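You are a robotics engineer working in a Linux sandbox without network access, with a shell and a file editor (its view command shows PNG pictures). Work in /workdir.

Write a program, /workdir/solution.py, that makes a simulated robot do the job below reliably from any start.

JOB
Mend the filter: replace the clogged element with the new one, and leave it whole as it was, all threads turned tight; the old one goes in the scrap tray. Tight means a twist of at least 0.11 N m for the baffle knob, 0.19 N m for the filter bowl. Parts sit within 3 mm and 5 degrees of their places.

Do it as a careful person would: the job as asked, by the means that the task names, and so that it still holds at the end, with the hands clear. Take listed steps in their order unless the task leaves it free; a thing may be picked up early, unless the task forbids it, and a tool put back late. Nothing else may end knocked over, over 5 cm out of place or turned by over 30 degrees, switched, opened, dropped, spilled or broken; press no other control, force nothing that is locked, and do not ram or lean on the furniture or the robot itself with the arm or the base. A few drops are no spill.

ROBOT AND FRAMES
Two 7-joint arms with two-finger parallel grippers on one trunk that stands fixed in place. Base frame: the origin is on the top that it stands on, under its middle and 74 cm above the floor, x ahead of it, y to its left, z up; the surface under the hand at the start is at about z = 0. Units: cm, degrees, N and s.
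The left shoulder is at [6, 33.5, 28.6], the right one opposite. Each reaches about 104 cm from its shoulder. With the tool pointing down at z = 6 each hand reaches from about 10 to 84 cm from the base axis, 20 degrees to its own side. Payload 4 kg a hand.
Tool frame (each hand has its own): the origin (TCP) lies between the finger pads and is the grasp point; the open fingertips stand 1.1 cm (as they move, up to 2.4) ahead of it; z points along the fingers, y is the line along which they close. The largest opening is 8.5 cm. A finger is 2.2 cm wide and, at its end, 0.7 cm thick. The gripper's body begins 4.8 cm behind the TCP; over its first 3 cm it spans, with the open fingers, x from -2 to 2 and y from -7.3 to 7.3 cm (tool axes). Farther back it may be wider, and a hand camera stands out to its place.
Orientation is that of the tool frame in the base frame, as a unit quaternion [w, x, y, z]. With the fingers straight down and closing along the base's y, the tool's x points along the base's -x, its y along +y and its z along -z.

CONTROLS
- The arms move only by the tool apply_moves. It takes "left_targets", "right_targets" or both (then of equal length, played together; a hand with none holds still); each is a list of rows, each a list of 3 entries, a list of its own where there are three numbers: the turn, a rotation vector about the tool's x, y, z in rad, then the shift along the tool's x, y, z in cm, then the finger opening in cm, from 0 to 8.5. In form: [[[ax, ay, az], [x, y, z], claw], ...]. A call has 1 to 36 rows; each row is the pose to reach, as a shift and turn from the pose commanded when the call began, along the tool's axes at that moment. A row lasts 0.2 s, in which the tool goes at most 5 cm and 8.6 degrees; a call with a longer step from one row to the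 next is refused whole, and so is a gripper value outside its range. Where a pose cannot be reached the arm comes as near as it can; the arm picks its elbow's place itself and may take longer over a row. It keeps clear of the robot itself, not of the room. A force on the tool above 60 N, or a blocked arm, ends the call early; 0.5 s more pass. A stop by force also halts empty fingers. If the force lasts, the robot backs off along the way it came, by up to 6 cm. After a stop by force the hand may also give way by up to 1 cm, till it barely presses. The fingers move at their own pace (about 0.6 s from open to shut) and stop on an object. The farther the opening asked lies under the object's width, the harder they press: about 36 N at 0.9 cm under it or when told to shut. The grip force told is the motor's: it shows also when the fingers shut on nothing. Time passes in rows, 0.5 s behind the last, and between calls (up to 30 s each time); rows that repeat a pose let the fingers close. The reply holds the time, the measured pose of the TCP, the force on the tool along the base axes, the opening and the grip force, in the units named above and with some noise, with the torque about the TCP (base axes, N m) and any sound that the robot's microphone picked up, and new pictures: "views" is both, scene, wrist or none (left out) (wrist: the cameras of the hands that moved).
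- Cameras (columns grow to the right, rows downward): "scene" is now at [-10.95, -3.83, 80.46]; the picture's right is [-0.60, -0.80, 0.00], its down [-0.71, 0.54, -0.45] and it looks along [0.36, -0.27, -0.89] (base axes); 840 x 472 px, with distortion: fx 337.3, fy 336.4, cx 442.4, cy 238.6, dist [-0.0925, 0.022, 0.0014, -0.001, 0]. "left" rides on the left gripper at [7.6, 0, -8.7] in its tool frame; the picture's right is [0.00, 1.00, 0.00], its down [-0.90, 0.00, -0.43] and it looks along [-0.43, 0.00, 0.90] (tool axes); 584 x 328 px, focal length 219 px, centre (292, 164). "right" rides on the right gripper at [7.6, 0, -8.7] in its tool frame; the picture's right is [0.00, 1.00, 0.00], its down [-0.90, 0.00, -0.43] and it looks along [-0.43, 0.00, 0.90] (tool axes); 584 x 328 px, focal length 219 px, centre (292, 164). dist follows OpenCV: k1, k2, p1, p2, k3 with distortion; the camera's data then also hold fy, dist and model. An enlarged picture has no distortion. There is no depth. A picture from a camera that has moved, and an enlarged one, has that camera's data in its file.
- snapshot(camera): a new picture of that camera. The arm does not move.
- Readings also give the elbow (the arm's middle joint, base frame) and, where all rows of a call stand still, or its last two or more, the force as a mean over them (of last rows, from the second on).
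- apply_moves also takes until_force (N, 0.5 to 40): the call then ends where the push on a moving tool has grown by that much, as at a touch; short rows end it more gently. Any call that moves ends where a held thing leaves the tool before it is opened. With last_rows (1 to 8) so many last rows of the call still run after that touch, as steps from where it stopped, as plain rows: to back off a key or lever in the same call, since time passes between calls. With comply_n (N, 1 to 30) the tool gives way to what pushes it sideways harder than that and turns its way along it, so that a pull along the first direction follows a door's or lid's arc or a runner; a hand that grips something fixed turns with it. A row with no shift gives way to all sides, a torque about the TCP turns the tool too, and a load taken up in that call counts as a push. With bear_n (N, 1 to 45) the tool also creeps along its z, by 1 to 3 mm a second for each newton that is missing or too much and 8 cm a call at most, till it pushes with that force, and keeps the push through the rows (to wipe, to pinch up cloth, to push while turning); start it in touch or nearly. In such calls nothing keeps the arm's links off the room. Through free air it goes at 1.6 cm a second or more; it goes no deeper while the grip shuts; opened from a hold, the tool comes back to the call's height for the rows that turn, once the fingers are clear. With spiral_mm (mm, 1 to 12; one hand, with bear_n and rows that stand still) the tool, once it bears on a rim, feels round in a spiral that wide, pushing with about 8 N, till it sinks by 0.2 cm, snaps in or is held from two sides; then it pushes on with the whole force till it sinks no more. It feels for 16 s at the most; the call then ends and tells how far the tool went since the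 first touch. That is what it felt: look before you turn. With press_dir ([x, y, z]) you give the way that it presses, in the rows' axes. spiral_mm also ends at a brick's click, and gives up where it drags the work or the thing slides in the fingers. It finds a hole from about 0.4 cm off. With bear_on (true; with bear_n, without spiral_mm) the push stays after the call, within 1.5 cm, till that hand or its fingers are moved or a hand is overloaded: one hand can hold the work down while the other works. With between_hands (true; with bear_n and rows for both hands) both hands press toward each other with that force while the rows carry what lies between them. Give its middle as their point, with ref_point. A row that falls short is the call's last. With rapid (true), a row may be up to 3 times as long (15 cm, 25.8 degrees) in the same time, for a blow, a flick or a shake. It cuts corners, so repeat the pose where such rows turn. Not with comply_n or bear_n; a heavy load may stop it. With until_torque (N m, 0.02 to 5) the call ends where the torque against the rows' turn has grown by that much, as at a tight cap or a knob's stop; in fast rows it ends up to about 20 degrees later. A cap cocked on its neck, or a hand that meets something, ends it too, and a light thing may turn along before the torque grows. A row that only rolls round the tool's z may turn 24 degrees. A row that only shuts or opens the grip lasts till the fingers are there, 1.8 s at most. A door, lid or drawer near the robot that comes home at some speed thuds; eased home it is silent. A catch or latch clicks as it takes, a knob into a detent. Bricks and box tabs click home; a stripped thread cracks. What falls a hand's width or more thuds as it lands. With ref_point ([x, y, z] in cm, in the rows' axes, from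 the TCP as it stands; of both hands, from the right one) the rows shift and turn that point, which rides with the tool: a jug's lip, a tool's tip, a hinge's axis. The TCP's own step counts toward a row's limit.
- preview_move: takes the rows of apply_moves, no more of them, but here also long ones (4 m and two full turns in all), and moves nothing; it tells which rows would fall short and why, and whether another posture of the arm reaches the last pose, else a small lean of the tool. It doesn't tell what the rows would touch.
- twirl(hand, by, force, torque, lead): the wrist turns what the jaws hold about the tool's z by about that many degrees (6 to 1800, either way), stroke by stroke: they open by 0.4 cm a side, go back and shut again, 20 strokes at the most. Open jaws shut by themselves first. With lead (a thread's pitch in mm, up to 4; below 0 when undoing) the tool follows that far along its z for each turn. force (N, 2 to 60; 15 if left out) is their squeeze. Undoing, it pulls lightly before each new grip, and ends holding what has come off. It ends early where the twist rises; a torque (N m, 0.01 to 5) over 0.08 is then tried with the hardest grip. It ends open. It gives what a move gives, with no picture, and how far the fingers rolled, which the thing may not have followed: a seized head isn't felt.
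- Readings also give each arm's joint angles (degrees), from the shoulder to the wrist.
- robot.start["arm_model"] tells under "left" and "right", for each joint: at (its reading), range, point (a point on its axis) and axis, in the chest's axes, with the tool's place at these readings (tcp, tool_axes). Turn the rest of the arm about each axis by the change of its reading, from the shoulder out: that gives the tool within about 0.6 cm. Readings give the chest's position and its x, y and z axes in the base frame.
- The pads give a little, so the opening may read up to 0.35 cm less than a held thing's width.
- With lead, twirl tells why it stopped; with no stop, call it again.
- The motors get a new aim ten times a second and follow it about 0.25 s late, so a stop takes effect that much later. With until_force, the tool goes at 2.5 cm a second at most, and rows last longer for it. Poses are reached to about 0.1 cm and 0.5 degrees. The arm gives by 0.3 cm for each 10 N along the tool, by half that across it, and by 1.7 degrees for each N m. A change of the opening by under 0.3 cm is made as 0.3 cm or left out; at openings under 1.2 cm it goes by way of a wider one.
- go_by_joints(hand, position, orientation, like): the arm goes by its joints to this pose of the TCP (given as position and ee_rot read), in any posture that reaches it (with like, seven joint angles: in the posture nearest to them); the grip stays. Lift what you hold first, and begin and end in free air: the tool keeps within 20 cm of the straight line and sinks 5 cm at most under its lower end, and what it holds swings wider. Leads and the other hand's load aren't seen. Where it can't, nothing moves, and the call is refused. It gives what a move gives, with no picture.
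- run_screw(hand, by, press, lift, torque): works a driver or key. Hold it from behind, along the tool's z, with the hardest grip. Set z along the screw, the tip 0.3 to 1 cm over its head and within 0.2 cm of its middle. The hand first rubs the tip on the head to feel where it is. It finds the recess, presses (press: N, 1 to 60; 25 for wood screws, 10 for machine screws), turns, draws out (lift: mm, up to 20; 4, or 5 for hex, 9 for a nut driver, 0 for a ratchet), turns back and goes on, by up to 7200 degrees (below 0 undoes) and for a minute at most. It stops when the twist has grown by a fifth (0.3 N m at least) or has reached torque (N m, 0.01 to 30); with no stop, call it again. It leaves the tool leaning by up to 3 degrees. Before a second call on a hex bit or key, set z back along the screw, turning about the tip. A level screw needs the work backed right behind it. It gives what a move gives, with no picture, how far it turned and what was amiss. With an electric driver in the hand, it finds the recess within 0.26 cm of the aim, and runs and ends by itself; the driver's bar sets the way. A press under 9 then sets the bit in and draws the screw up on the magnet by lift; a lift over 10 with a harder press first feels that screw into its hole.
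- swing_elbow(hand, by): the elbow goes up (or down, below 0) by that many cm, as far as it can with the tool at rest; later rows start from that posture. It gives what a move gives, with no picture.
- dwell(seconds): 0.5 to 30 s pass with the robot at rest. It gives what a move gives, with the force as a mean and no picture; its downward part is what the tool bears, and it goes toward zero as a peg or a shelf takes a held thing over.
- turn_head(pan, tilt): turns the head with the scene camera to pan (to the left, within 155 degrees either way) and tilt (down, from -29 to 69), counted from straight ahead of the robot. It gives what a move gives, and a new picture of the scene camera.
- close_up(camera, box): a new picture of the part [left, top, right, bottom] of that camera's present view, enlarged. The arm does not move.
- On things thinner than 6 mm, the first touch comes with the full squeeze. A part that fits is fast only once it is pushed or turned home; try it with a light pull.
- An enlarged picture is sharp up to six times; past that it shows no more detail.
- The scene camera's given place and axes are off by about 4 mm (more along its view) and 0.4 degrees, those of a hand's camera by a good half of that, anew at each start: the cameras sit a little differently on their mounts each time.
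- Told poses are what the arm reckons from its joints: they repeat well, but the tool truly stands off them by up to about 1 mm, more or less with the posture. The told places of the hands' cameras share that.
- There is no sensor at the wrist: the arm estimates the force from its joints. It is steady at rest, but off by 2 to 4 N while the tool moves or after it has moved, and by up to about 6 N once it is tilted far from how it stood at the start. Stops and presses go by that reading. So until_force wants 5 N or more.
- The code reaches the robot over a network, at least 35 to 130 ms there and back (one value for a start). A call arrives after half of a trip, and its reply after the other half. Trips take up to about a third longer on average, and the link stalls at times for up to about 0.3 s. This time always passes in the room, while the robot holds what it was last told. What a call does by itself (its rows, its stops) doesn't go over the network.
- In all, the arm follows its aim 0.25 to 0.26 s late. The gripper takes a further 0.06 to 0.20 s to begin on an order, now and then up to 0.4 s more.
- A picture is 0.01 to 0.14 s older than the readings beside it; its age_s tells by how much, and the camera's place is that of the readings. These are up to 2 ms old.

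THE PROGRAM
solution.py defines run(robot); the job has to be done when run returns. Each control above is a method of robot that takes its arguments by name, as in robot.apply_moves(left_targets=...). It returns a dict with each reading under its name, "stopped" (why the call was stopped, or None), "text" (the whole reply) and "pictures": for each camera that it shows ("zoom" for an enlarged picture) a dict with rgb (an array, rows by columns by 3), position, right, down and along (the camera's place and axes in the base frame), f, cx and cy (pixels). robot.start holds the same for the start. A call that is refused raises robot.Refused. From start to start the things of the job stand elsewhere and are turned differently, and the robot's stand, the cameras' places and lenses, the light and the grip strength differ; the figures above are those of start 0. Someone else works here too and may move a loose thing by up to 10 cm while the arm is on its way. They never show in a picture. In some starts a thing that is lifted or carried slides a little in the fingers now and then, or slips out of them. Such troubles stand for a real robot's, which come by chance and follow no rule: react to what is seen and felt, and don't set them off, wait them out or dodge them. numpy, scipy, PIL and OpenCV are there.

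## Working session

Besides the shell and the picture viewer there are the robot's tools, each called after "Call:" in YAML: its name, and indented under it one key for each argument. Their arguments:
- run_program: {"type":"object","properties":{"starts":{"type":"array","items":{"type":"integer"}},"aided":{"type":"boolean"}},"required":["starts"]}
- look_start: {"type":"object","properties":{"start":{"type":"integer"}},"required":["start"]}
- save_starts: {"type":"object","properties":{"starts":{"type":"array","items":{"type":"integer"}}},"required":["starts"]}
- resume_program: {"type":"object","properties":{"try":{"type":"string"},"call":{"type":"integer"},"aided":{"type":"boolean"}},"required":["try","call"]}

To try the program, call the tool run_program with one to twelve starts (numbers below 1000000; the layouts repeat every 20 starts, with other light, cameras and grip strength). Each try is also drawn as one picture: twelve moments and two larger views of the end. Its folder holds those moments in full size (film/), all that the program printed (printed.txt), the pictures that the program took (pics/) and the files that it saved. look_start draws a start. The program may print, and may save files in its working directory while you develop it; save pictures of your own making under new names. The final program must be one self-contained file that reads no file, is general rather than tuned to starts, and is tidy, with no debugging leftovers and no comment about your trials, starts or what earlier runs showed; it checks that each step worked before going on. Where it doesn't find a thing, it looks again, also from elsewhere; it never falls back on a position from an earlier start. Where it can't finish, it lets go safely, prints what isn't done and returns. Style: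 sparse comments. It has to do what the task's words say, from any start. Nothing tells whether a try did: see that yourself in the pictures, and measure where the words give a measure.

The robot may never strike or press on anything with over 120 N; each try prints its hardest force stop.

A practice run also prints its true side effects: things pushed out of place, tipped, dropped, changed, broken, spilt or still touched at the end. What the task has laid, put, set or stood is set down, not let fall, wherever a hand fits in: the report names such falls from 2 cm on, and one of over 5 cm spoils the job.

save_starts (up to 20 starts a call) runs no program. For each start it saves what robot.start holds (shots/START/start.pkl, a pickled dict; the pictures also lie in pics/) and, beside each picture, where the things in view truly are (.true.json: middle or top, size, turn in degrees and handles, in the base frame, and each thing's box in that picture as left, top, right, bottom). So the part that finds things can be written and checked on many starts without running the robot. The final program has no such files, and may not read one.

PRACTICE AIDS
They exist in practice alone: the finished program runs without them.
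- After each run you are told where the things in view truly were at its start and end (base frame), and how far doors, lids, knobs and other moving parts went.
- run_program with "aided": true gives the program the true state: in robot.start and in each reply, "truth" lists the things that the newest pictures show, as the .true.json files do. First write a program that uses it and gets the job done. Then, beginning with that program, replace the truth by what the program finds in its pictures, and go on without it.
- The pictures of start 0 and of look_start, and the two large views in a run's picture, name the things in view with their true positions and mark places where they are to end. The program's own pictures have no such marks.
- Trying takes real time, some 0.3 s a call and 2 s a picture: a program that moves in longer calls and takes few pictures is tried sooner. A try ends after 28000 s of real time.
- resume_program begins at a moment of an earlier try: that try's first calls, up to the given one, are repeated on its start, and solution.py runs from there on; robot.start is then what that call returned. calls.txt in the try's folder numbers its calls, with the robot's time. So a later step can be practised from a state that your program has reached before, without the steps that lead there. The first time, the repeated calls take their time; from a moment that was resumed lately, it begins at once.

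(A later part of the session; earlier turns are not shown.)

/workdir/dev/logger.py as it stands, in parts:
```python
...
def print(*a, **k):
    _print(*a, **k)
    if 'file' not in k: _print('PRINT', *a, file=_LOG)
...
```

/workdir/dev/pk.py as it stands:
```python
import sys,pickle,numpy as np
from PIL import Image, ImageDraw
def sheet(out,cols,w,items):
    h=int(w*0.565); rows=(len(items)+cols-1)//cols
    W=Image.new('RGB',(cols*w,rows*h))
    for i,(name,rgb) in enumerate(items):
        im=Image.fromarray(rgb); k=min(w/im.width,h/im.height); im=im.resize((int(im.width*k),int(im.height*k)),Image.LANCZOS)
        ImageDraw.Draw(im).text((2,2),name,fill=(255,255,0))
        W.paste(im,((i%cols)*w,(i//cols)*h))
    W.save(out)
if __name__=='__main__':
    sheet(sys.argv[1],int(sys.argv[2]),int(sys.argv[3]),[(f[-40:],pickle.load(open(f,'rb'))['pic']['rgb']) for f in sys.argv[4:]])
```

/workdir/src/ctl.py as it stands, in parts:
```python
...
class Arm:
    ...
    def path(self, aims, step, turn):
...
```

Call:
run_program:
  starts: [400,401,402,403,404,405,406,407,408,409]
  aided: false

```text
start 400: the program ran to its end; ended at 581 s after 363 calls; force stops 0; side effects: none; picture: runs/022_start400/film.png
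truly, at the start (base frame, cm): new element middle [40.1, 0.9, 1.8], turned -91.0 degrees; filter bowl middle [26.0, -2.0, 9.2], turned -90.0 degrees; bowl guard middle [26.0, -2.0, 8.8], turned -90.0 degrees; clogged element middle [26.0, -2.0, 7.8], turned -90.0 degrees; scrap tray top [12.7, -3.9, 0.4], turned -112.0 degrees; push-in bulb middle [45.5, 33.1, 3.2], turned -90.0 degrees; leaflet middle [57.7, -5.3, 13.3], turned -86.0 degrees; socket sleeve middle [39.4, 32.8, 1.3], turned -90.0 degrees; push-in bulb middle [45.5, 38.9, 3.2], turned -90.0 degrees; socket sleeve middle [39.1, 38.6, 1.3], turned -90.0 degrees; spacer ring middle [33.2, 39.1, 0.5], turned -90.0 degrees; push-in bulb middle [45.5, 44.7, 3.2], turned -90.0 degrees; socket sleeve middle [38.8, 44.4, 1.3], turned -90.0 degrees
truly, at the end (base frame, cm): swirl ring middle [26.0, -2.0, 5.3], turned -91.0 degrees; new element middle [26.0, -2.0, 7.8], turned 117.0 degrees; baffle knob middle [26.0, -2.0, 10.4], turned 140.0 degrees; filter bowl middle [26.0, -2.0, 9.2], turned -19.0 degrees; bowl guard middle [26.0, -2.0, 8.8], turned -91.0 degrees; clogged element middle [12.9, -3.8, 2.2], turned -90.0 degrees; scrap tray top [12.7, -3.9, 0.4], turned -112.0 degrees; scrap tray middle [12.7, -3.9, 1.4], turned -112.0 degrees; leaflet middle [57.7, -5.3, 13.3], turned -86.0 degrees; push-in bulb middle [45.5, 44.7, 3.2], turned -90.0 degrees; push-in bulb middle [45.5, 38.9, 3.2], turned -90.0 degrees; push-in bulb middle [45.5, 50.5, 3.2], turned -90.0 degrees; push-in bulb middle [45.5, 33.1, 3.2], turned -90.0 degrees; socket sleeve middle [38.8, 44.4, 1.3], turned -90.0 degrees; socket sleeve middle [39.1, 38.6, 1.3], turned -90.0 degrees; socket sleeve middle [38.5, 50.2, 1.3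], turned -90.0 degrees
The filter is mended.

start 401: the program ran to its end; ended at 582 s after 364 calls; force stops 0; side effects: none; picture: runs/022_start401/film.png
truly, at the start (base frame, cm): new element middle [28.8, 5.7, 1.8], turned 101.0 degrees; filter bowl middle [21.0, 3.0, 9.2], turned -90.0 degrees; bowl guard middle [21.0, 3.0, 8.8], turned -90.0 degrees; scrap tray top [22.3, -15.2, 0.4], turned -105.0 degrees; leaflet middle [52.0, -2.7, 13.3], turned -74.0 degrees; push-in bulb middle [40.5, 38.1, 3.2], turned -90.0 degrees; scrap tray middle [22.3, -15.2, 1.4], turned -105.0 degrees; socket sleeve middle [34.4, 37.8, 1.3], turned -90.0 degrees; push-in bulb middle [40.5, 43.9, 3.2], turned -90.0 degrees; socket sleeve middle [34.1, 43.6, 1.3], turned -90.0 degrees
truly, at the end (base frame, cm): swirl ring middle [21.0, 3.0, 5.3], turned -90.0 degrees; new element middle [21.0, 3.0, 7.8], turned 146.0 degrees; baffle knob middle [21.0, 3.0, 10.4], turned 159.0 degrees; filter bowl middle [21.0, 3.0, 9.2], turned -28.0 degrees; bowl guard middle [21.0, 3.0, 8.8], turned -91.0 degrees; clogged element middle [22.2, -15.1, 2.2], turned -90.0 degrees; scrap tray top [22.3, -15.2, 0.4], turned -105.0 degrees; scrap tray middle [22.3, -15.2, 1.4], turned -105.0 degrees; leaflet middle [52.0, -2.7, 13.3], turned -74.0 degrees; push-in bulb middle [40.5, 43.9, 3.2], turned -90.0 degrees; push-in bulb middle [40.5, 38.1, 3.2], turned -90.0 degrees; push-in bulb middle [40.5, 49.7, 3.2], turned -90.0 degrees; socket sleeve middle [34.1, 43.6, 1.3], turned -90.0 degrees; socket sleeve middle [34.4, 37.8, 1.3], turned -90.0 degrees; push-in bulb middle [40.5, 55.5, 3.2], turned -90.0 degrees; socket sleeve middle [33.8, 49.4, 1.3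], turned -90.0 degrees
The filter is mended.

start 402: the program ran to its end; ended at 604 s after 358 calls; force stops 0; side effects: none; picture: runs/022_start402/film.png
truly, at the start (base frame, cm): new element middle [12.1, 15.9, 1.8], turned -77.0 degrees; filter bowl middle [21.0, 3.0, 9.2], turned -90.0 degrees; bowl guard middle [21.0, 3.0, 8.8], turned -90.0 degrees; scrap tray top [17.6, -14.5, 0.4], turned -85.0 degrees; leaflet middle [51.4, 10.2, 13.3], turned -73.0 degrees; push-in bulb middle [40.5, 38.1, 3.2], turned -90.0 degrees; socket sleeve middle [34.4, 37.8, 1.3], turned -90.0 degrees; push-in bulb middle [40.5, 43.9, 3.2], turned -90.0 degrees; scrap tray middle [17.6, -14.5, 1.4], turned -85.0 degrees; socket sleeve middle [34.1, 43.6, 1.3], turned -90.0 degrees; push-in bulb middle [40.5, 49.7, 3.2], turned -90.0 degrees; spacer ring middle [28.2, 44.1, 0.5], turned -90.0 degrees; socket sleeve middle [33.8, 49.4, 1.3], turned -90.0 degrees
truly, at the end (base frame, cm): baffle knob middle [21.0, 3.0, 10.4], turned 114.0 degrees; filter bowl middle [21.0, 3.0, 9.2], turned -28.0 degrees; bowl guard middle [21.0, 3.0, 8.8], turned -94.0 degrees; clogged element middle [17.3, -14.3, 2.2], turned -90.0 degrees; scrap tray top [17.6, -14.5, 0.4], turned -85.0 degrees; scrap tray middle [17.6, -14.5, 1.4], turned -85.0 degrees; leaflet middle [51.4, 10.2, 13.3], turned -73.0 degrees; push-in bulb middle [40.5, 43.9, 3.2], turned -90.0 degrees; push-in bulb middle [40.5, 38.1, 3.2], turned -90.0 degrees; push-in bulb middle [40.5, 49.7, 3.2], turned -90.0 degrees; socket sleeve middle [34.1, 43.6, 1.3], turned -90.0 degrees; socket sleeve middle [34.4, 37.8, 1.3], turned -90.0 degrees; push-in bulb middle [40.5, 55.5, 3.2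], turned -90.0 degrees; socket sleeve middle [33.8, 49.4, 1.3], turned -90.0 degrees; spacer ring middle [28.2, 44.1, 0.5], turned -90.0 degrees; socket sleeve middle [33.5, 55.2, 1.3], turned -90.0 degrees
The filter is mended.

start 403: the program ran to its end; ended at 583 s after 364 calls; force stops 0; side effects: none; picture: runs/022_start403/film.png
truly, at the start (base frame, cm): new element middle [31.6, -1.5, 1.8], turned 127.0 degrees; filter bowl middle [21.0, -7.0, 9.2], turned -90.0 degrees; bowl guard middle [21.0, -7.0, 8.8], turned -90.0 degrees; clogged element middle [21.0, -7.0, 7.8], turned -90.0 degrees; scrap tray top [38.7, -18.8, 0.4], turned -66.0 degrees; leaflet middle [57.3, 4.1, 13.3], turned -91.0 degrees; scrap tray middle [38.7, -18.8, 1.4], turned -66.0 degrees; push-in bulb middle [40.5, 28.1, 3.2], turned -90.0 degrees
truly, at the end (base frame, cm): new element middle [21.0, -7.0, 7.8], turned 130.0 degrees; baffle knob middle [21.0, -7.0, 10.4], turned 153.0 degrees; filter bowl middle [21.0, -7.0, 9.2], turned -4.0 degrees; bowl guard middle [21.0, -7.0, 8.8], turned -90.0 degrees; clogged element middle [39.1, -18.9, 2.2], turned -105.0 degrees; scrap tray top [38.7, -18.8, 0.4], turned -66.0 degrees; scrap tray middle [38.7, -18.8, 1.4], turned -66.0 degrees; push-in bulb middle [40.5, 39.7, 3.2], turned -90.0 degrees; push-in bulb middle [40.5, 45.5, 3.2], turned -90.0 degrees; push-in bulb middle [40.5, 33.9, 3.2], turned -90.0 degrees; socket sleeve middle [33.8, 39.4, 1.3], turned -90.0 degrees; socket sleeve middle [33.5, 45.2, 1.3], turned -90.0 degrees; push-in bulb middle [40.5, 28.1, 3.2], turned -90.0 degrees; leaflet middle [56.9, 55.0, 13.3], turned -90.0 degrees; socket sleeve middle [34.1, 33.6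, 1.3], turned -90.0 degrees; spacer ring middle [26.6, 39.8, 0.5], turned -90.0 degrees
The filter is mended.

start 404: the program ran to its end; ended at 591 s after 360 calls; force stops 0; side effects: none; picture: runs/022_start404/film.png
truly, at the start (base frame, cm): new element middle [31.2, 11.6, 1.8], turned -121.0 degrees; filter bowl middle [21.0, 3.0, 9.2], turned -90.0 degrees; bowl guard middle [21.0, 3.0, 8.8], turned -90.0 degrees; scrap tray top [28.7, -10.5, 0.4], turned -120.0 degrees; leaflet middle [50.2, -5.7, 13.3], turned -95.0 degrees; push-in bulb middle [40.5, 38.1, 3.2], turned -90.0 degrees; scrap tray middle [28.7, -10.5, 1.4], turned -120.0 degrees; socket sleeve middle [34.4, 37.8, 1.3], turned -90.0 degrees; push-in bulb middle [40.5, 43.9, 3.2], turned -90.0 degrees; socket sleeve middle [34.1, 43.6, 1.3], turned -90.0 degrees; push-in bulb middle [40.5, 49.7, 3.2], turned -90.0 degrees; spacer ring middle [28.2, 44.1, 0.5], turned -90.0 degrees; socket sleeve middle [33.8, 49.4, 1.3], turned -90.0 degrees
truly, at the end (base frame, cm): new element middle [21.0, 3.0, 7.8], turned -128.0 degrees; baffle knob middle [21.0, 3.0, 10.4], turned 131.0 degrees; filter bowl middle [21.0, 3.0, 9.2], turned -27.0 degrees; bowl guard middle [21.0, 3.0, 8.8], turned -91.0 degrees; clogged element middle [28.9, -10.0, 2.2], turned -82.0 degrees; scrap tray top [28.7, -10.5, 0.4], turned -120.0 degrees; scrap tray middle [28.7, -10.5, 1.4], turned -120.0 degrees; leaflet middle [50.2, -5.7, 13.3], turned -95.0 degrees; push-in bulb middle [40.5, 43.9, 3.2], turned -90.0 degrees; push-in bulb middle [40.5, 38.1, 3.2], turned -90.0 degrees; push-in bulb middle [40.5, 49.7, 3.2], turned -90.0 degrees; socket sleeve middle [34.1, 43.6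, 1.3], turned -90.0 degrees; socket sleeve middle [34.4, 37.8, 1.3], turned -90.0 degrees; push-in bulb middle [40.5, 55.5, 3.2], turned -90.0 degrees; socket sleeve middle [33.8, 49.4, 1.3], turned -90.0 degrees; spacer ring middle [28.2, 44.1, 0.5], turned -90.0 degrees
The bowl: it slipped out of the fingers.
The filter is mended.

start 405: the program ran to its end; ended at 566 s after 335 calls; force stops 0; side effects: none; picture: runs/022_start405/film.png
truly, at the start (base frame, cm): swirl ring middle [26.0, -7.0, 5.3], turned -90.0 degrees; new element middle [36.7, 1.1, 1.8], turned 42.0 degrees; filter bowl middle [26.0, -7.0, 9.2], turned -90.0 degrees; bowl guard middle [26.0, -7.0, 8.8], turned -90.0 degrees; clogged element middle [26.0, -7.0, 7.8], turned -90.0 degrees; scrap tray top [29.2, -24.0, 0.4], turned -83.0 degrees; leaflet middle [55.4, -10.8, 13.3], turned -85.0 degrees; scrap tray middle [29.2, -24.0, 1.4], turned -83.0 degrees; push-in bulb middle [45.5, 28.1, 3.2], turned -90.0 degrees; socket sleeve middle [39.4, 27.8, 1.3], turned -90.0 degrees; push-in bulb middle [45.5, 33.9, 3.2], turned -90.0 degrees; socket sleeve middle [39.1, 33.6, 1.3], turned -90.0 degrees; push-in bulb middle [45.5, 39.7, 3.2], turned -90.0 degrees; spacer ring middle [33.2, 34.1, 0.5], turned -90.0 degrees
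truly, at the end (base frame, cm): swirl ring middle [26.0, -7.0, 5.3], turned -90.0 degrees; new element middle [25.9, -7.0, 7.8], turned 13.0 degrees; baffle knob middle [26.0, -7.0, 10.4], turned 157.0 degrees; filter bowl middle [26.0, -7.0, 9.2], turned -27.0 degrees; bowl guard middle [26.0, -7.0, 8.8], turned -92.0 degrees; clogged element middle [28.9, -24.4, 2.2], turned -90.0 degrees; scrap tray top [29.2, -24.0, 0.4], turned -83.0 degrees; scrap tray middle [29.2, -24.0, 1.4], turned -83.0 degrees; leaflet middle [55.4, -10.8, 13.3], turned -85.0 degrees; push-in bulb middle [45.5, 39.7, 3.2], turned -90.0 degrees; push-in bulb middle [45.5, 45.5, 3.2], turned -90.0 degrees; push-in bulb middle [45.5, 33.9, 3.2], turned -90.0 degrees; socket sleeve middle [38.8, 39.4, 1.3], turned -90.0 degrees; socket sleeve middle [38.5, 45.2, 1.3], turned -90.0 degrees; socket sleeve middle [39.1, 33.6, 1.3], turned -90.0 degrees; spacer ring middle [31.6, 39.8, 0.5], turned -90.0 degrees
The filter is mended.

start 406: the program ran to its end; ended at 638 s after 408 calls; force stops 0; side effects: none; picture: runs/022_start406/film.png
truly, at the start (base frame, cm): new element middle [12.0, -1.5, 1.8], turned -111.0 degrees; filter bowl middle [26.0, -7.0, 9.2], turned -90.0 degrees; bowl guard middle [26.0, -7.0, 8.8], turned -90.0 degrees; clogged element middle [26.0, -7.0, 7.8], turned -90.0 degrees; scrap tray top [40.9, -12.4, 0.4], turned -64.0 degrees; leaflet middle [61.1, -6.7, 13.3], turned -94.0 degrees; scrap tray middle [40.9, -12.4, 1.4], turned -64.0 degrees
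truly, at the end (base frame, cm): swirl ring middle [26.0, -7.0, 5.3], turned -89.0 degrees; new element middle [26.0, -7.0, 7.8], turned -107.0 degrees; baffle knob middle [26.0, -7.0, 10.4], turned 152.0 degrees; filter bowl middle [26.0, -7.0, 9.2], turned -28.0 degrees; bowl guard middle [26.0, -7.0, 8.8], turned -91.0 degrees; clogged element middle [41.5, -12.6, 2.2], turned -90.0 degrees; scrap tray top [40.9, -12.4, 0.4], turned -64.0 degrees; scrap tray middle [40.9, -12.4, 1.4], turned -64.0 degrees; push-in bulb middle [45.5, 39.7, 3.2], turned -90.0 degrees; push-in bulb middle [45.5, 45.5, 3.2], turned -90.0 degrees; leaflet middle [61.1, -6.7, 13.3], turned -94.0 degrees; push-in bulb middle [45.5, 33.9, 3.2], turned -90.0 degrees; socket sleeve middle [38.8, 39.4, 1.3], turned -90.0 degrees; socket sleeve middle [38.5, 45.2, 1.3], turned -90.0 degrees; socket sleeve middle [39.1, 33.6, 1.3], turned -90.0 degrees; spacer ring middle [31.6, 39.8, 0.5], turned -90.0 degrees
The filter is mended.

start 407: the program ran to its end; ended at 575 s after 355 calls; force stops 0; side effects: none; picture: runs/022_start407/film.png
truly, at the start (base frame, cm): swirl ring middle [26.0, -2.0, 5.3], turned -90.0 degrees; new element middle [23.1, -14.9, 1.8], turned -114.0 degrees; filter bowl middle [26.0, -2.0, 9.2], turned -90.0 degrees; bowl guard middle [26.0, -2.0, 8.8], turned -90.0 degrees; clogged element middle [26.0, -2.0, 7.8], turned -90.0 degrees; scrap tray top [38.2, -16.7, 0.4], turned -79.0 degrees; leaflet middle [55.6, -9.3, 13.3], turned -91.0 degrees; scrap tray middle [38.2, -16.7, 1.4], turned -79.0 degrees; push-in bulb middle [45.5, 33.1, 3.2], turned -90.0 degrees
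truly, at the end (base frame, cm): swirl ring middle [26.0, -2.0, 5.3], turned -90.0 degrees; new element middle [26.0, -2.1, 7.8], turned -113.0 degrees; baffle knob middle [26.0, -2.0, 10.4], turned 161.0 degrees; filter bowl middle [26.0, -2.0, 9.2], turned -17.0 degrees; bowl guard middle [26.0, -2.0, 8.8], turned -92.0 degrees; clogged element middle [38.3, -16.6, 2.2], turned -90.0 degrees; scrap tray top [38.2, -16.7, 0.4], turned -79.0 degrees; scrap tray middle [38.2, -16.7, 1.4], turned -79.0 degrees; leaflet middle [55.6, -9.3, 13.3], turned -91.0 degrees; push-in bulb middle [45.5, 44.7, 3.2], turned -90.0 degrees; push-in bulb middle [45.5, 38.9, 3.2], turned -90.0 degrees; push-in bulb middle [45.5, 50.5, 3.2], turned -90.0 degrees; push-in bulb middle [45.5, 33.1, 3.2], turned -90.0 degrees; socket sleeve middle [38.8, 44.4, 1.3], turned -90.0 degrees; socket sleeve middle [39.1, 38.6, 1.3], turned -90.0 degrees; socket sleeve middle [38.5, 50.2, 1.3], turned -90.0 degrees
The filter is mended.

start 408: the program ran to its end; ended at 583 s after 354 calls; force stops 0; side effects: none; picture: runs/022_start408/film.png
truly, at the start (base frame, cm): new element middle [29.1, 10.8, 1.8], turned 111.0 degrees; baffle knob middle [26.0, -2.0, 10.4], turned -90.0 degrees; filter bowl middle [26.0, -2.0, 9.2], turned -90.0 degrees; bowl guard middle [26.0, -2.0, 8.8], turned -90.0 degrees; scrap tray top [33.4, -25.3, 0.4], turned -123.0 degrees; leaflet middle [55.8, 2.0, 13.3], turned -101.0 degrees; push-in bulb middle [45.5, 33.1, 3.2], turned -90.0 degrees; scrap tray middle [33.4, -25.3, 1.4], turned -123.0 degrees; socket sleeve middle [39.4, 32.8, 1.3], turned -90.0 degrees; push-in bulb middle [45.5, 38.9, 3.2], turned -90.0 degrees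; socket sleeve middle [39.1, 38.6, 1.3], turned -90.0 degrees
truly, at the end (base frame, cm): swirl ring middle [26.0, -2.0, 5.3], turned -90.0 degrees; new element middle [26.0, -1.9, 7.8], turned 110.0 degrees; baffle knob middle [26.0, -2.0, 10.4], turned 173.0 degrees; filter bowl middle [26.0, -2.0, 9.2], turned -19.0 degrees; bowl guard middle [26.0, -2.0, 8.8], turned -92.0 degrees; clogged element middle [33.8, -24.9, 2.2], turned -90.0 degrees; scrap tray top [33.4, -25.3, 0.4], turned -123.0 degrees; leaflet middle [55.8, 2.0, 13.3], turned -101.0 degrees; scrap tray middle [33.4, -25.3, 1.4], turned -123.0 degrees; push-in bulb middle [45.5, 44.7, 3.2], turned -90.0 degrees; push-in bulb middle [45.5, 38.9, 3.2], turned -90.0 degrees; push-in bulb middle [45.5, 50.5, 3.2], turned -90.0 degrees; push-in bulb middle [45.5, 33.1, 3.2], turned -90.0 degrees; socket sleeve middle [38.8, 44.4, 1.3], turned -90.0 degrees; socket sleeve middle [39.1, 38.6, 1.3], turned -90.0 degrees; socket sleeve middle [38.5, 50.2, 1.3], turned -90.0 degrees
The filter is mended.

start 409: the program ran to its end; ended at 558 s after 344 calls; force stops 0; side effects: none; picture: runs/022_start409/film.png
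truly, at the start (base frame, cm): new element middle [29.0, 9.7, 1.8], turned -157.0 degrees; filter bowl middle [21.0, -2.0, 9.2], turned -90.0 degrees; bowl guard middle [21.0, -2.0, 8.8], turned -90.0 degrees; scrap tray top [19.9, -22.6, 0.4], turned -62.0 degrees; leaflet middle [53.0, 8.4, 13.3], turned -92.0 degrees; push-in bulb middle [40.5, 33.1, 3.2], turned -90.0 degrees; socket sleeve middle [34.4, 32.8, 1.3], turned -90.0 degrees; push-in bulb middle [40.5, 38.9, 3.2], turned -90.0 degrees; scrap tray middle [19.9, -22.6, 1.4], turned -62.0 degrees; socket sleeve middle [34.1, 38.6, 1.3], turned -90.0 degrees
truly, at the end (base frame, cm): swirl ring middle [21.0, -1.9, 5.3], turned -91.0 degrees; new element middle [20.9, -2.0, 7.8], turned -157.0 degrees; baffle knob middle [21.0, -2.0, 10.4], turned 153.0 degrees; filter bowl middle [21.0, -2.0, 9.2], turned -25.0 degrees; bowl guard middle [21.0, -2.0, 8.8], turned -91.0 degrees; clogged element middle [18.8, -24.1, 2.2], turned -88.0 degrees; scrap tray top [19.9, -22.6, 0.4], turned -62.0 degrees; scrap tray middle [19.9, -22.6, 1.4], turned -62.0 degrees; push-in bulb middle [40.5, 44.7, 3.2], turned -90.0 degrees; push-in bulb middle [40.5, 38.9, 3.2], turned -90.0 degrees; leaflet middle [53.0, 8.4, 13.3], turned -92.0 degrees; push-in bulb middle [40.5, 50.5, 3.2], turned -90.0 degrees; push-in bulb middle [40.5, 33.1, 3.2], turned -90.0 degrees; socket sleeve middle [33.8, 44.4, 1.3], turned -90.0 degrees; socket sleeve middle [34.1, 38.6, 1.3], turned -90.0 degrees; socket sleeve middle [33.5, 50.2, 1.3], turned -90.0 degrees
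The filter is mended.
```

```bash
cd /workdir; ls runs/022_start402 runs/022_start402/pics | head -12; ls runs/022_start402/pics | grep -c png; sed -n 200,203p runs/022_start402/calls.txt | cut -c1-300; python3 - <<'E'
import glob,sys,numpy as np
sys.path.insert(0,'dev')
from pk import sheet
from PIL import Image
items=[]
for s in (402,404):
    fs=[f for f in sorted(glob.glob(f'runs/022_start{s}/pics/*.png')) if 'zoom' in f]
    print(len(fs)); items+=[(f[9:],np.array(Image.open(f).convert('RGB'))) for f in fs[-20:]]
sheet('/tmp/a.png',5,300,items)
E
```

```text
runs/022_start402:
calls.txt
film
film.png
pics
printed.txt
solution.py

runs/022_start402/pics:
000_left.json
000_left.png
000_right.json
61
200 316.9 s apply_moves
201 317.8 s apply_moves
202 320.5 s apply_moves
203 322.3 s apply_moves
45
47
```

View /tmp/a.png

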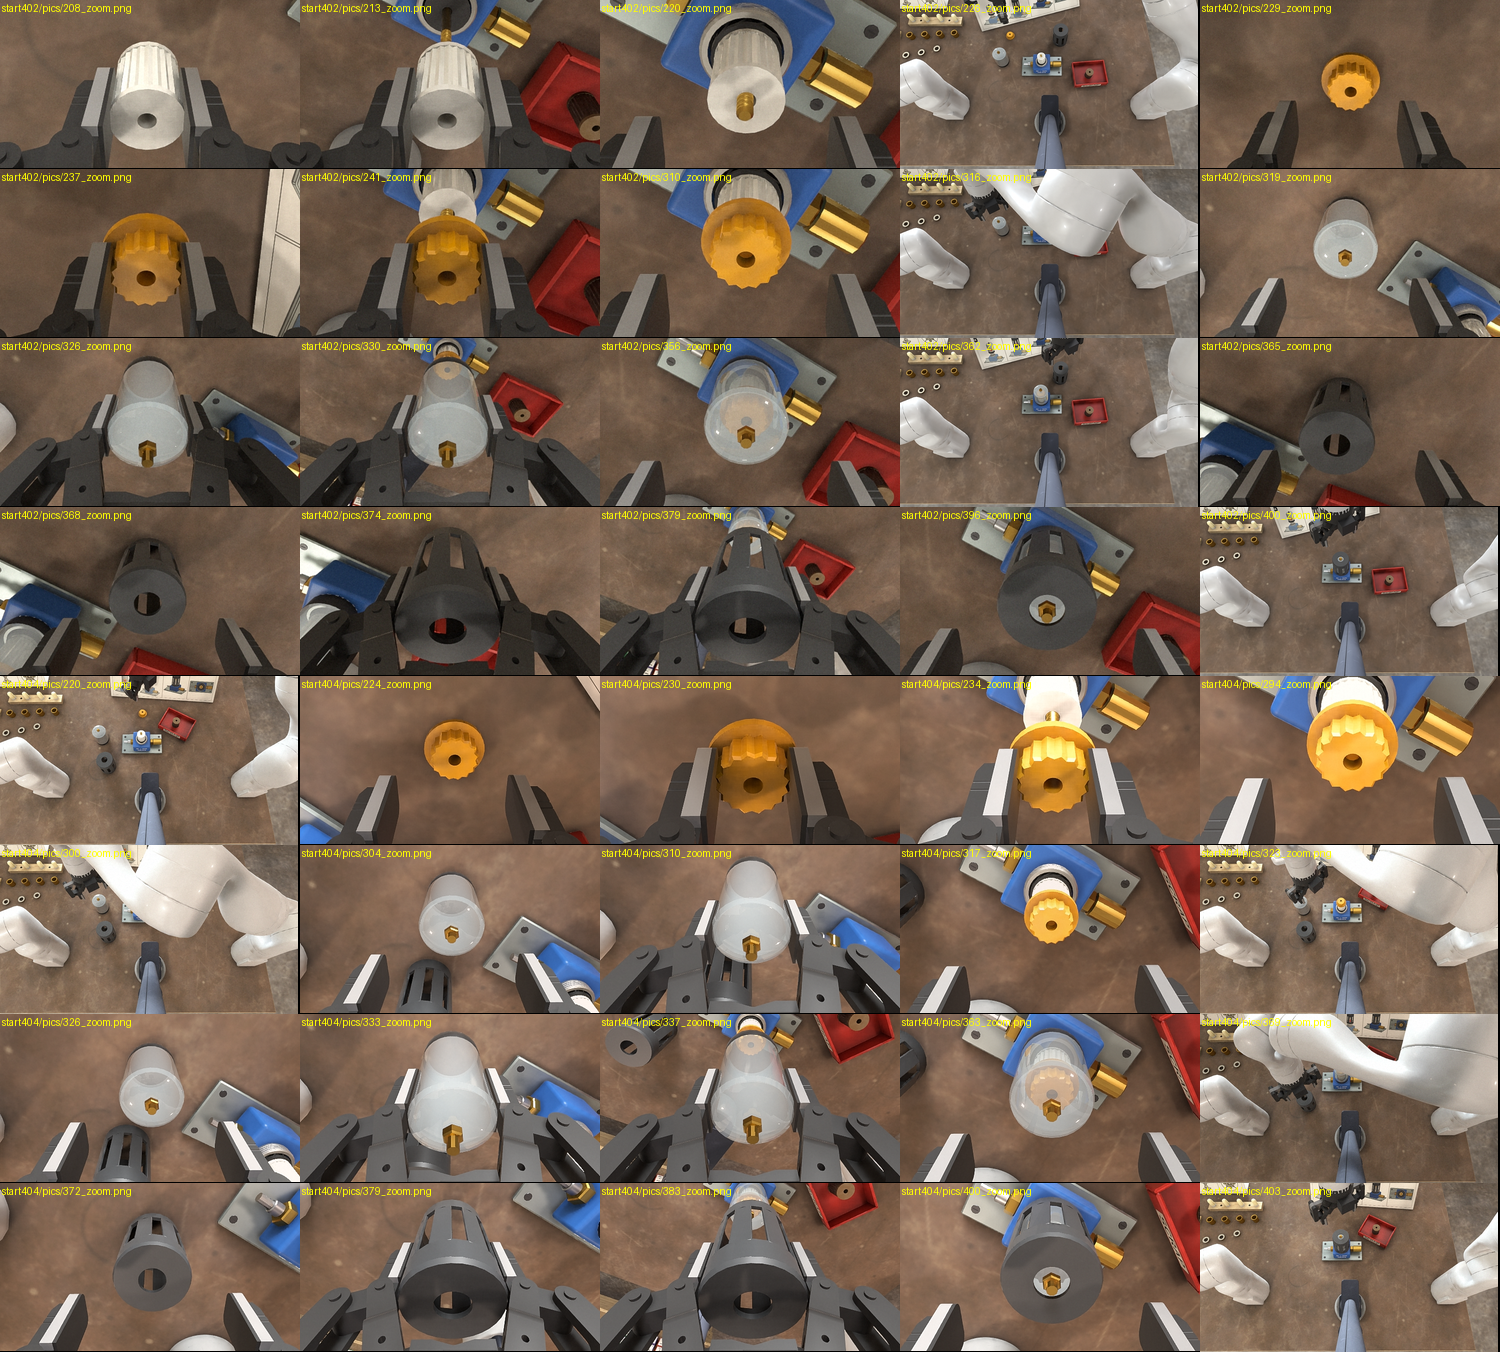

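Call:
run_program:
  starts: [410,411,412,413,414,415,416,417,418,419]
  aided: false

```text
start 410: the program ran to its end; ended at 558 s after 353 calls; force stops 0; side effects: none; picture: runs/023_start410/film.png
truly, at the start (base frame, cm): new element middle [8.5, -3.3, 1.8], turned -42.0 degrees; filter bowl middle [21.0, -2.0, 9.2], turned -90.0 degrees; bowl guard middle [21.0, -2.0, 8.8], turned -90.0 degrees; clogged element middle [21.0, -2.0, 7.8], turned -90.0 degrees; scrap tray top [31.0, -19.4, 0.4], turned -108.0 degrees; leaflet middle [54.1, -3.9, 13.3], turned -95.0 degrees; scrap tray middle [31.0, -19.4, 1.4], turned -108.0 degrees
truly, at the end (base frame, cm): swirl ring middle [21.0, -2.0, 5.3], turned -90.0 degrees; baffle knob middle [21.0, -2.0, 10.4], turned 154.0 degrees; filter bowl middle [21.0, -2.0, 9.2], turned -20.0 degrees; bowl guard middle [21.0, -2.0, 8.8], turned -92.0 degrees; clogged element middle [31.0, -19.5, 2.2], turned -90.0 degrees; scrap tray top [31.0, -19.4, 0.4], turned -108.0 degrees; scrap tray middle [31.0, -19.4, 1.4], turned -108.0 degrees; leaflet middle [54.1, -3.9, 13.3], turned -95.0 degrees; push-in bulb middle [40.5, 44.7, 3.2], turned -90.0 degrees; push-in bulb middle [40.5, 38.9, 3.2], turned -90.0 degrees; push-in bulb middle [40.5, 50.5, 3.2], turned -90.0 degrees; push-in bulb middle [40.5, 33.1, 3.2], turned -90.0 degrees; socket sleeve middle [33.8, 44.4, 1.3], turned -90.0 degrees; socket sleeve middle [34.1, 38.6, 1.3], turned -90.0 degrees; socket sleeve middle [33.5, 50.2, 1.3], turned -90.0 degrees; socket sleeve middle [34.4, 32.8, 1.3], turned -90.0 degrees
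The filter is mended.

start 411: the program ran to its end; ended at 593 s after 372 calls; force stops 0; side effects: none; picture: runs/023_start411/film.png
truly, at the start (base frame, cm): new element middle [17.7, 10.1, 1.8], turned -106.0 degrees; baffle knob middle [26.0, -2.0, 10.4], turned -90.0 degrees; filter bowl middle [26.0, -2.0, 9.2], turned -90.0 degrees; bowl guard middle [26.0, -2.0, 8.8], turned -90.0 degrees; clogged element middle [26.0, -2.0, 7.8], turned -90.0 degrees; scrap tray top [25.9, -19.8, 0.4], turned -94.0 degrees; leaflet middle [54.6, 1.4, 13.3], turned -85.0 degrees; scrap tray middle [25.9, -19.8, 1.4], turned -94.0 degrees; push-in bulb middle [45.5, 33.1, 3.2], turned -90.0 degrees
truly, at the end (base frame, cm): swirl ring middle [26.0, -2.0, 5.3], turned -90.0 degrees; new element middle [26.0, -1.9, 7.8], turned -106.0 degrees; baffle knob middle [26.0, -2.0, 10.4], turned -134.0 degrees; filter bowl middle [26.0, -2.0, 9.2], turned -18.0 degrees; bowl guard middle [26.0, -2.0, 8.8], turned -91.0 degrees; clogged element middle [25.5, -20.2, 2.2], turned -90.0 degrees; scrap tray top [25.9, -19.8, 0.4], turned -94.0 degrees; scrap tray middle [25.9, -19.8, 1.4], turned -94.0 degrees; leaflet middle [54.6, 1.4, 13.3], turned -85.0 degrees; push-in bulb middle [45.5, 44.7, 3.2], turned -90.0 degrees; push-in bulb middle [45.5, 38.9, 3.2], turned -90.0 degrees; push-in bulb middle [45.5, 50.5, 3.2], turned -90.0 degrees; push-in bulb middle [45.5, 33.1, 3.2], turned -90.0 degrees; socket sleeve middle [38.8, 44.4, 1.3], turned -90.0 degrees; socket sleeve middle [39.1, 38.6, 1.3], turned -90.0 degrees; socket sleeve middle [38.5, 50.2, 1.3], turned -90.0 degrees
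The filter is mended.

start 412: the program ran to its end; ended at 590 s after 345 calls; force stops 0; side effects: none; picture: runs/023_start412/film.png
truly, at the start (base frame, cm): new element middle [8.4, 6.9, 1.8], turned -177.0 degrees; baffle knob middle [26.0, -2.0, 10.4], turned -90.0 degrees; filter bowl middle [26.0, -2.0, 9.2], turned -90.0 degrees; bowl guard middle [26.0, -2.0, 8.8], turned -90.0 degrees; scrap tray top [37.3, 6.1, 0.4], turned 108.0 degrees; push-in bulb middle [45.5, 33.1, 3.2], turned -90.0 degrees; scrap tray middle [37.3, 6.1, 1.4], turned 108.0 degrees; socket sleeve middle [39.4, 32.8, 1.3], turned -90.0 degrees; leaflet middle [58.3, -9.3, 13.3], turned -81.0 degrees; push-in bulb middle [45.5, 38.9, 3.2], turned -90.0 degrees; socket sleeve middle [39.1, 38.6, 1.3], turned -90.0 degrees; spacer ring middle [33.2, 39.1, 0.5], turned -90.0 degrees; push-in bulb middle [45.5, 44.7, 3.2], turned -90.0 degrees; socket sleeve middle [38.8, 44.4, 1.3], turned -90.0 degrees; spacer ring middle [31.6, 44.8, 0.5], turned -90.0 degrees; push-in bulb middle [45.5, 50.5, 3.2], turned -90.0 degrees
truly, at the end (base frame, cm): swirl ring middle [26.0, -2.0, 5.3], turned -90.0 degrees; new element middle [26.0, -2.1, 7.8], turned -176.0 degrees; baffle knob middle [26.0, -2.0, 10.4], turned 164.0 degrees; filter bowl middle [26.0, -2.0, 9.2], turned -24.0 degrees; bowl guard middle [26.0, -2.0, 8.8], turned -91.0 degrees; clogged element middle [37.6, 6.3, 2.2], turned -84.0 degrees; scrap tray top [37.3, 6.1, 0.4], turned 108.0 degrees; scrap tray middle [37.3, 6.1, 1.4], turned 108.0 degrees; leaflet middle [58.3, -9.3, 13.3], turned -81.0 degrees; push-in bulb middle [45.5, 44.7, 3.2], turned -90.0 degrees; push-in bulb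 middle [45.5, 38.9, 3.2], turned -90.0 degrees; push-in bulb middle [45.5, 50.5, 3.2], turned -90.0 degrees; push-in bulb middle [45.5, 33.1, 3.2], turned -90.0 degrees; socket sleeve middle [38.8, 44.4, 1.3], turned -90.0 degrees; socket sleeve middle [39.1, 38.6, 1.3], turned -90.0 degrees; socket sleeve middle [38.5, 50.2, 1.3], turned -90.0 degrees
The filter is mended.

start 413: the program ran to its end; ended at 609 s after 358 calls; force stops 0; side effects: none; picture: runs/023_start413/film.png
truly, at the start (base frame, cm): new element middle [31.2, 6.0, 1.8], turned 7.0 degrees; baffle knob middle [21.0, 3.0, 10.4], turned -90.0 degrees; filter bowl middle [21.0, 3.0, 9.2], turned -90.0 degrees; bowl guard middle [21.0, 3.0, 8.8], turned -90.0 degrees; scrap tray top [21.4, -21.5, 0.4], turned -128.0 degrees; leaflet middle [48.4, -0.7, 13.3], turned -84.0 degrees; scrap tray middle [21.4, -21.5, 1.4], turned -128.0 degrees; push-in bulb middle [40.5, 38.1, 3.2], turned -90.0 degrees; socket sleeve middle [34.4, 37.8, 1.3], turned -90.0 degrees
truly, at the end (base frame, cm): swirl ring middle [21.0, 3.0, 5.3], turned -90.0 degrees; new element middle [21.0, 3.0, 7.8], turned -9.0 degrees; baffle knob middle [21.0, 3.0, 10.4], turned 153.0 degrees; filter bowl middle [21.0, 3.0, 9.2], turned -27.0 degrees; bowl guard middle [21.0, 3.0, 8.8], turned -92.0 degrees; clogged element middle [21.1, -21.1, 2.2], turned -107.0 degrees; scrap tray top [21.4, -21.5, 0.4], turned -128.0 degrees; leaflet middle [48.4, -0.7, 13.3], turned -84.0 degrees; scrap tray middle [21.4, -21.5, 1.4], turned -128.0 degrees; push-in bulb middle [40.5, 43.9, 3.2], turned -90.0 degrees; push-in bulb middle [40.5, 38.1, 3.2], turned -90.0 degrees; push-in bulb middle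 [40.5, 49.7, 3.2], turned -90.0 degrees; socket sleeve middle [34.1, 43.6, 1.3], turned -90.0 degrees; socket sleeve middle [34.4, 37.8, 1.3], turned -90.0 degrees; push-in bulb middle [40.5, 55.5, 3.2], turned -90.0 degrees; socket sleeve middle [33.8, 49.4, 1.3], turned -90.0 degrees
The filter is mended.

start 414: the program ran to its end; ended at 581 s after 359 calls; force stops 0; side effects: none; picture: runs/023_start414/film.png
truly, at the start (base frame, cm): new element middle [30.2, -2.9, 1.8], turned 152.0 degrees; filter bowl middle [21.0, -12.0, 9.2], turned -90.0 degrees; bowl guard middle [21.0, -12.0, 8.8], turned -90.0 degrees; scrap tray top [26.4, -27.6, 0.4], turned -69.0 degrees; leaflet middle [51.3, -23.0, 13.3], turned -98.0 degrees; push-in bulb middle [40.5, 23.1, 3.2], turned -90.0 degrees; scrap tray middle [26.4, -27.6, 1.4], turned -69.0 degrees
truly, at the end (base frame, cm): new element middle [21.0, -12.0, 7.8], turned -178.0 degrees; baffle knob middle [21.0, -12.0, 10.4], turned 166.0 degrees; filter bowl middle [21.0, -12.0, 9.2], turned -16.0 degrees; bowl guard middle [21.0, -12.0, 8.8], turned -92.0 degrees; clogged element middle [26.2, -28.0, 2.2], turned -89.0 degrees; scrap tray top [26.4, -27.6, 0.4], turned -69.0 degrees; scrap tray middle [26.4, -27.6, 1.4], turned -69.0 degrees; leaflet middle [51.3, -23.0, 13.3], turned -98.0 degrees; push-in bulb middle [40.5, 40.5, 3.2], turned -90.0 degrees; push-in bulb middle [40.5, 34.7, 3.2], turned -90.0 degrees; leaflet middle [56.9, 50.0, 13.3], turned -90.0 degrees; socket sleeve middle [33.5, 40.2, 1.3], turned -90.0 degrees; push-in bulb middle [40.5, 28.9, 3.2], turned -90.0 degrees; pendant stem middle [29.0, 52.0, 11.6], turned -90.0 degrees; socket sleeve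 middle [33.8, 34.4, 1.3], turned -90.0 degrees; spacer ring middle [25.5, 40.5, 0.5], turned -90.0 degrees
The guard: it does not come off.
The filter is mended.

start 415: the program ran to its end; ended at 581 s after 355 calls; force stops 0; side effects: none; picture: runs/023_start415/film.png
truly, at the start (base frame, cm): new element middle [29.7, -1.6, 1.8], turned -130.0 degrees; filter bowl middle [21.0, 3.0, 9.2], turned -90.0 degrees; bowl guard middle [21.0, 3.0, 8.8], turned -90.0 degrees; scrap tray top [19.5, -13.1, 0.4], turned -108.0 degrees; leaflet middle [48.2, 4.8, 13.3], turned -94.0 degrees; scrap tray middle [19.5, -13.1, 1.4], turned -108.0 degrees; push-in bulb middle [40.5, 38.1, 3.2], turned -90.0 degrees; socket sleeve middle [34.4, 37.8, 1.3], turned -90.0 degrees
truly, at the end (base frame, cm): new element middle [20.9, 3.0, 7.8], turned -131.0 degrees; baffle knob middle [21.0, 3.0, 10.4], turned 151.0 degrees; filter bowl middle [21.0, 3.0, 9.2], turned -28.0 degrees; bowl guard middle [21.0, 3.0, 8.8], turned -90.0 degrees; clogged element middle [19.3, -13.4, 2.2], turned -90.0 degrees; scrap tray top [19.5, -13.1, 0.4], turned -108.0 degrees; scrap tray middle [19.5, -13.1, 1.4], turned -108.0 degrees; leaflet middle [48.2, 4.8, 13.3], turned -94.0 degrees; push-in bulb middle [40.5, 43.9, 3.2], turned -90.0 degrees; push-in bulb middle [40.5, 38.1, 3.2], turned -90.0 degrees; push-in bulb middle [40.5, 49.7, 3.2], turned -90.0 degrees; socket sleeve middle [34.1, 43.6, 1.3], turned -90.0 degrees; socket sleeve middle [34.4, 37.8, 1.3], turned -90.0 degrees; push-in bulb middle [40.5, 55.5, 3.2], turned -90.0 degrees; socket sleeve middle [33.8, 49.4, 1.3], turned -90.0 degrees; spacer ring middle [28.2, 44.1, 0.5], turned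 -90.0 degrees
The filter is mended.

start 416: the program ran to its end; ended at 614 s after 381 calls; force stops 0; side effects: none; picture: runs/023_start416/film.png
truly, at the start (base frame, cm): swirl ring middle [26.0, -2.0, 5.3], turned -90.0 degrees; new element middle [32.7, 5.6, 1.8], turned 122.0 degrees; baffle knob middle [26.0, -2.0, 10.4], turned -90.0 degrees; filter bowl middle [26.0, -2.0, 9.2], turned -90.0 degrees; bowl guard middle [26.0, -2.0, 8.8], turned -90.0 degrees; clogged element middle [26.0, -2.0, 7.8], turned -90.0 degrees; scrap tray top [26.0, -26.1, 0.4], turned -106.0 degrees; scrap tray middle [26.0, -26.1, 1.4], turned -106.0 degrees; leaflet middle [54.4, -3.5, 13.3], turned -82.0 degrees; push-in bulb middle [45.5, 33.1, 3.2], turned -90.0 degrees
truly, at the end (base frame, cm): swirl ring middle [26.0, -2.0, 5.3], turned -90.0 degrees; new element middle [26.0, -2.1, 7.8], turned 136.0 degrees; baffle knob middle [26.0, -2.0, 10.4], turned 131.0 degrees; filter bowl middle [26.0, -2.0, 9.2], turned -18.0 degrees; bowl guard middle [26.0, -2.0, 8.8], turned -92.0 degrees; clogged element middle [25.2, -26.7, 2.2], turned -93.0 degrees; scrap tray top [26.0, -26.1, 0.4], turned -106.0 degrees; leaflet middle [54.4, -3.5, 13.3], turned -82.0 degrees; scrap tray middle [26.0, -26.1, 1.4], turned -106.0 degrees; push-in bulb middle [45.5, 44.7, 3.2], turned -90.0 degrees; push-in bulb middle [45.5, 38.9, 3.2], turned -90.0 degrees; push-in bulb middle [45.5, 50.5, 3.2], turned -90.0 degrees; push-in bulb middle [45.5, 33.1, 3.2], turned -90.0 degrees; socket sleeve middle [38.8, 44.4, 1.3], turned -90.0 degrees; socket sleeve middle [39.1, 38.6, 1.3], turned -90.0 degrees; socket sleeve middle [38.5, 50.2, 1.3], turned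 -90.0 degrees
The filter is mended.

start 417: the program ran to its end; ended at 556 s after 341 calls; force stops 0; side effects: none; picture: runs/023_start417/film.png
truly, at the start (base frame, cm): new element middle [26.2, 10.1, 1.8], turned -75.0 degrees; baffle knob middle [26.0, -2.0, 10.4], turned -90.0 degrees; filter bowl middle [26.0, -2.0, 9.2], turned -90.0 degrees; bowl guard middle [26.0, -2.0, 8.8], turned -90.0 degrees; scrap tray top [15.7, -7.5, 0.4], turned -90.0 degrees; leaflet middle [54.8, 2.6, 13.3], turned -75.0 degrees; push-in bulb middle [45.5, 33.1, 3.2], turned -90.0 degrees; socket sleeve middle [39.4, 32.8, 1.3], turned -90.0 degrees; push-in bulb middle [45.5, 38.9, 3.2], turned -90.0 degrees; socket sleeve middle [39.1, 38.6, 1.3], turned -90.0 degrees; push-in bulb middle [45.5, 44.7, 3.2], turned -90.0 degrees; spacer ring middle [33.2, 39.1, 0.5], turned -90.0 degrees; socket sleeve middle [38.8, 44.4, 1.3], turned -90.0 degrees; scrap tray middle [15.7, -7.5, 1.4], turned -90.0 degrees
truly, at the end (base frame, cm): swirl ring middle [26.0, -2.0, 5.3], turned -90.0 degrees; new element middle [26.0, -2.1, 7.8], turned -90.0 degrees; baffle knob middle [26.0, -2.0, 10.4], turned 137.0 degrees; filter bowl middle [26.0, -2.0, 9.2], turned -18.0 degrees; bowl guard middle [26.0, -2.0, 8.8], turned -93.0 degrees; clogged element middle [16.1, -7.4, 2.2], turned -120.0 degrees; scrap tray top [15.7, -7.5, 0.4], turned -90.0 degrees; scrap tray middle [15.7, -7.5, 1.4], turned -90.0 degrees; leaflet middle [54.8, 2.6, 13.3], turned -75.0 degrees; push-in bulb middle [45.5, 44.7, 3.2], turned -90.0 degrees; push-in bulb middle [45.5, 38.9, 3.2], turned -90.0 degrees; push-in bulb middle [45.5, 50.5, 3.2], turned -90.0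 degrees; push-in bulb middle [45.5, 33.1, 3.2], turned -90.0 degrees; socket sleeve middle [38.8, 44.4, 1.3], turned -90.0 degrees; socket sleeve middle [39.1, 38.6, 1.3], turned -90.0 degrees; socket sleeve middle [38.5, 50.2, 1.3], turned -90.0 degrees
The filter is mended.

start 418: the program ran to its end; ended at 601 s after 366 calls; force stops 0; side effects: none; picture: runs/023_start418/film.png
truly, at the start (base frame, cm): new element middle [27.9, 9.4, 1.8], turned 144.0 degrees; filter bowl middle [16.0, -2.0, 9.2], turned -90.0 degrees; bowl guard middle [16.0, -2.0, 8.8], turned -90.0 degrees; scrap tray top [21.0, -21.3, 0.4], turned -101.0 degrees; leaflet middle [47.2, -3.4, 13.3], turned -75.0 degrees; scrap tray middle [21.0, -21.3, 1.4], turned -101.0 degrees; push-in bulb middle [35.5, 33.1, 3.2], turned -90.0 degrees
truly, at the end (base frame, cm): new element middle [16.0, -1.9, 7.8], turned 144.0 degrees; baffle knob middle [16.0, -2.0, 10.4], turned 116.0 degrees; filter bowl middle [16.0, -2.0, 9.2], turned -18.0 degrees; bowl guard middle [16.0, -2.0, 8.8], turned -92.0 degrees; clogged element middle [19.5, -22.6, 2.2], turned -87.0 degrees; scrap tray top [21.0, -21.3, 0.4], turned -101.0 degrees; scrap tray middle [21.0, -21.3, 1.4], turned -101.0 degrees; leaflet middle [47.2, -3.4, 13.3], turned -75.0 degrees; push-in bulb middle [35.5, 44.7, 3.2], turned -90.0 degrees; push-in bulb middle [35.5, 38.9, 3.2], turned -90.0 degrees; push-in bulb middle [35.5, 50.5, 3.2], turned -90.0 degrees; push-in bulb middle [35.5, 33.1, 3.2], turned -90.0 degrees; leaflet middle [51.9, 60.0, 13.3], turned -90.0 degrees; socket sleeve middle [28.8, 44.4, 1.3], turned -90.0 degrees; socket sleeve middle [29.1, 38.6, 1.3], turned -90.0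 degrees; socket sleeve middle [28.5, 50.2, 1.3], turned -90.0 degrees
The filter is mended.

start 419: the program ran to its end; ended at 592 s after 366 calls; force stops 0; side effects: none; picture: runs/023_start419/film.png
truly, at the start (base frame, cm): new element middle [30.1, 15.2, 1.8], turned 180.0 degrees; baffle knob middle [21.0, 3.0, 10.4], turned -90.0 degrees; filter bowl middle [21.0, 3.0, 9.2], turned -90.0 degrees; bowl guard middle [21.0, 3.0, 8.8], turned -90.0 degrees; scrap tray top [28.1, -15.8, 0.4], turned -92.0 degrees; push-in bulb middle [40.5, 38.1, 3.2], turned -90.0 degrees; socket sleeve middle [34.4, 37.8, 1.3], turned -90.0 degrees; push-in bulb middle [40.5, 43.9, 3.2], turned -90.0 degrees; leaflet middle [55.4, 0.8, 13.3], turned -84.0 degrees; socket sleeve middle [34.1, 43.6, 1.3], turned -90.0 degrees; scrap tray middle [28.1, -15.8, 1.4], turned -92.0 degrees; push-in bulb middle [40.5, 49.7, 3.2], turned -90.0 degrees; spacer ring middle [28.2, 44.1, 0.5], turned -90.0 degrees; socket sleeve middle [33.8, 49.4, 1.3], turned -90.0 degrees; push-in bulb middle [40.5, 55.5, 3.2], turned -90.0 degrees; spacer ring middle [26.6, 49.8, 0.5], turned -90.0 degrees
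truly, at the end (base frame, cm): swirl ring middle [21.0, 3.0, 5.3], turned -90.0 degrees; new element middle [20.9, 3.0, 7.8], turned 180.0 degrees; baffle knob middle [21.0, 3.0, 10.4], turned 164.0 degrees; filter bowl middle [21.0, 3.0, 9.2], turned -28.0 degrees; bowl guard middle [21.0, 3.0, 8.8], turned -91.0 degrees; clogged element middle [28.3, -16.0, 2.2], turned -90.0 degrees; scrap tray top [28.1, -15.8, 0.4], turned -92.0 degrees; scrap tray middle [28.1, -15.8, 1.4], turned -92.0 degrees; push-in bulb middle [40.5, 43.9, 3.2], turned -90.0 degrees; push-in bulb middle [40.5, 38.1, 3.2], turned -90.0 degrees; push-in bulb middle [40.5, 49.7, 3.2], turned -90.0 degrees; leaflet middle [55.4, 0.8, 13.3], turned -84.0 degrees; socket sleeve middle [34.1, 43.6, 1.3], turned -90.0 degrees; socket sleeve middle [34.4, 37.8, 1.3], turned -90.0 degrees; push-in bulb middle [40.5, 55.5, 3.2], turned -90.0 degrees; socket sleeve middle [33.8, 49.4, 1.3], turned -90.0 degrees
The filter is mended.
```

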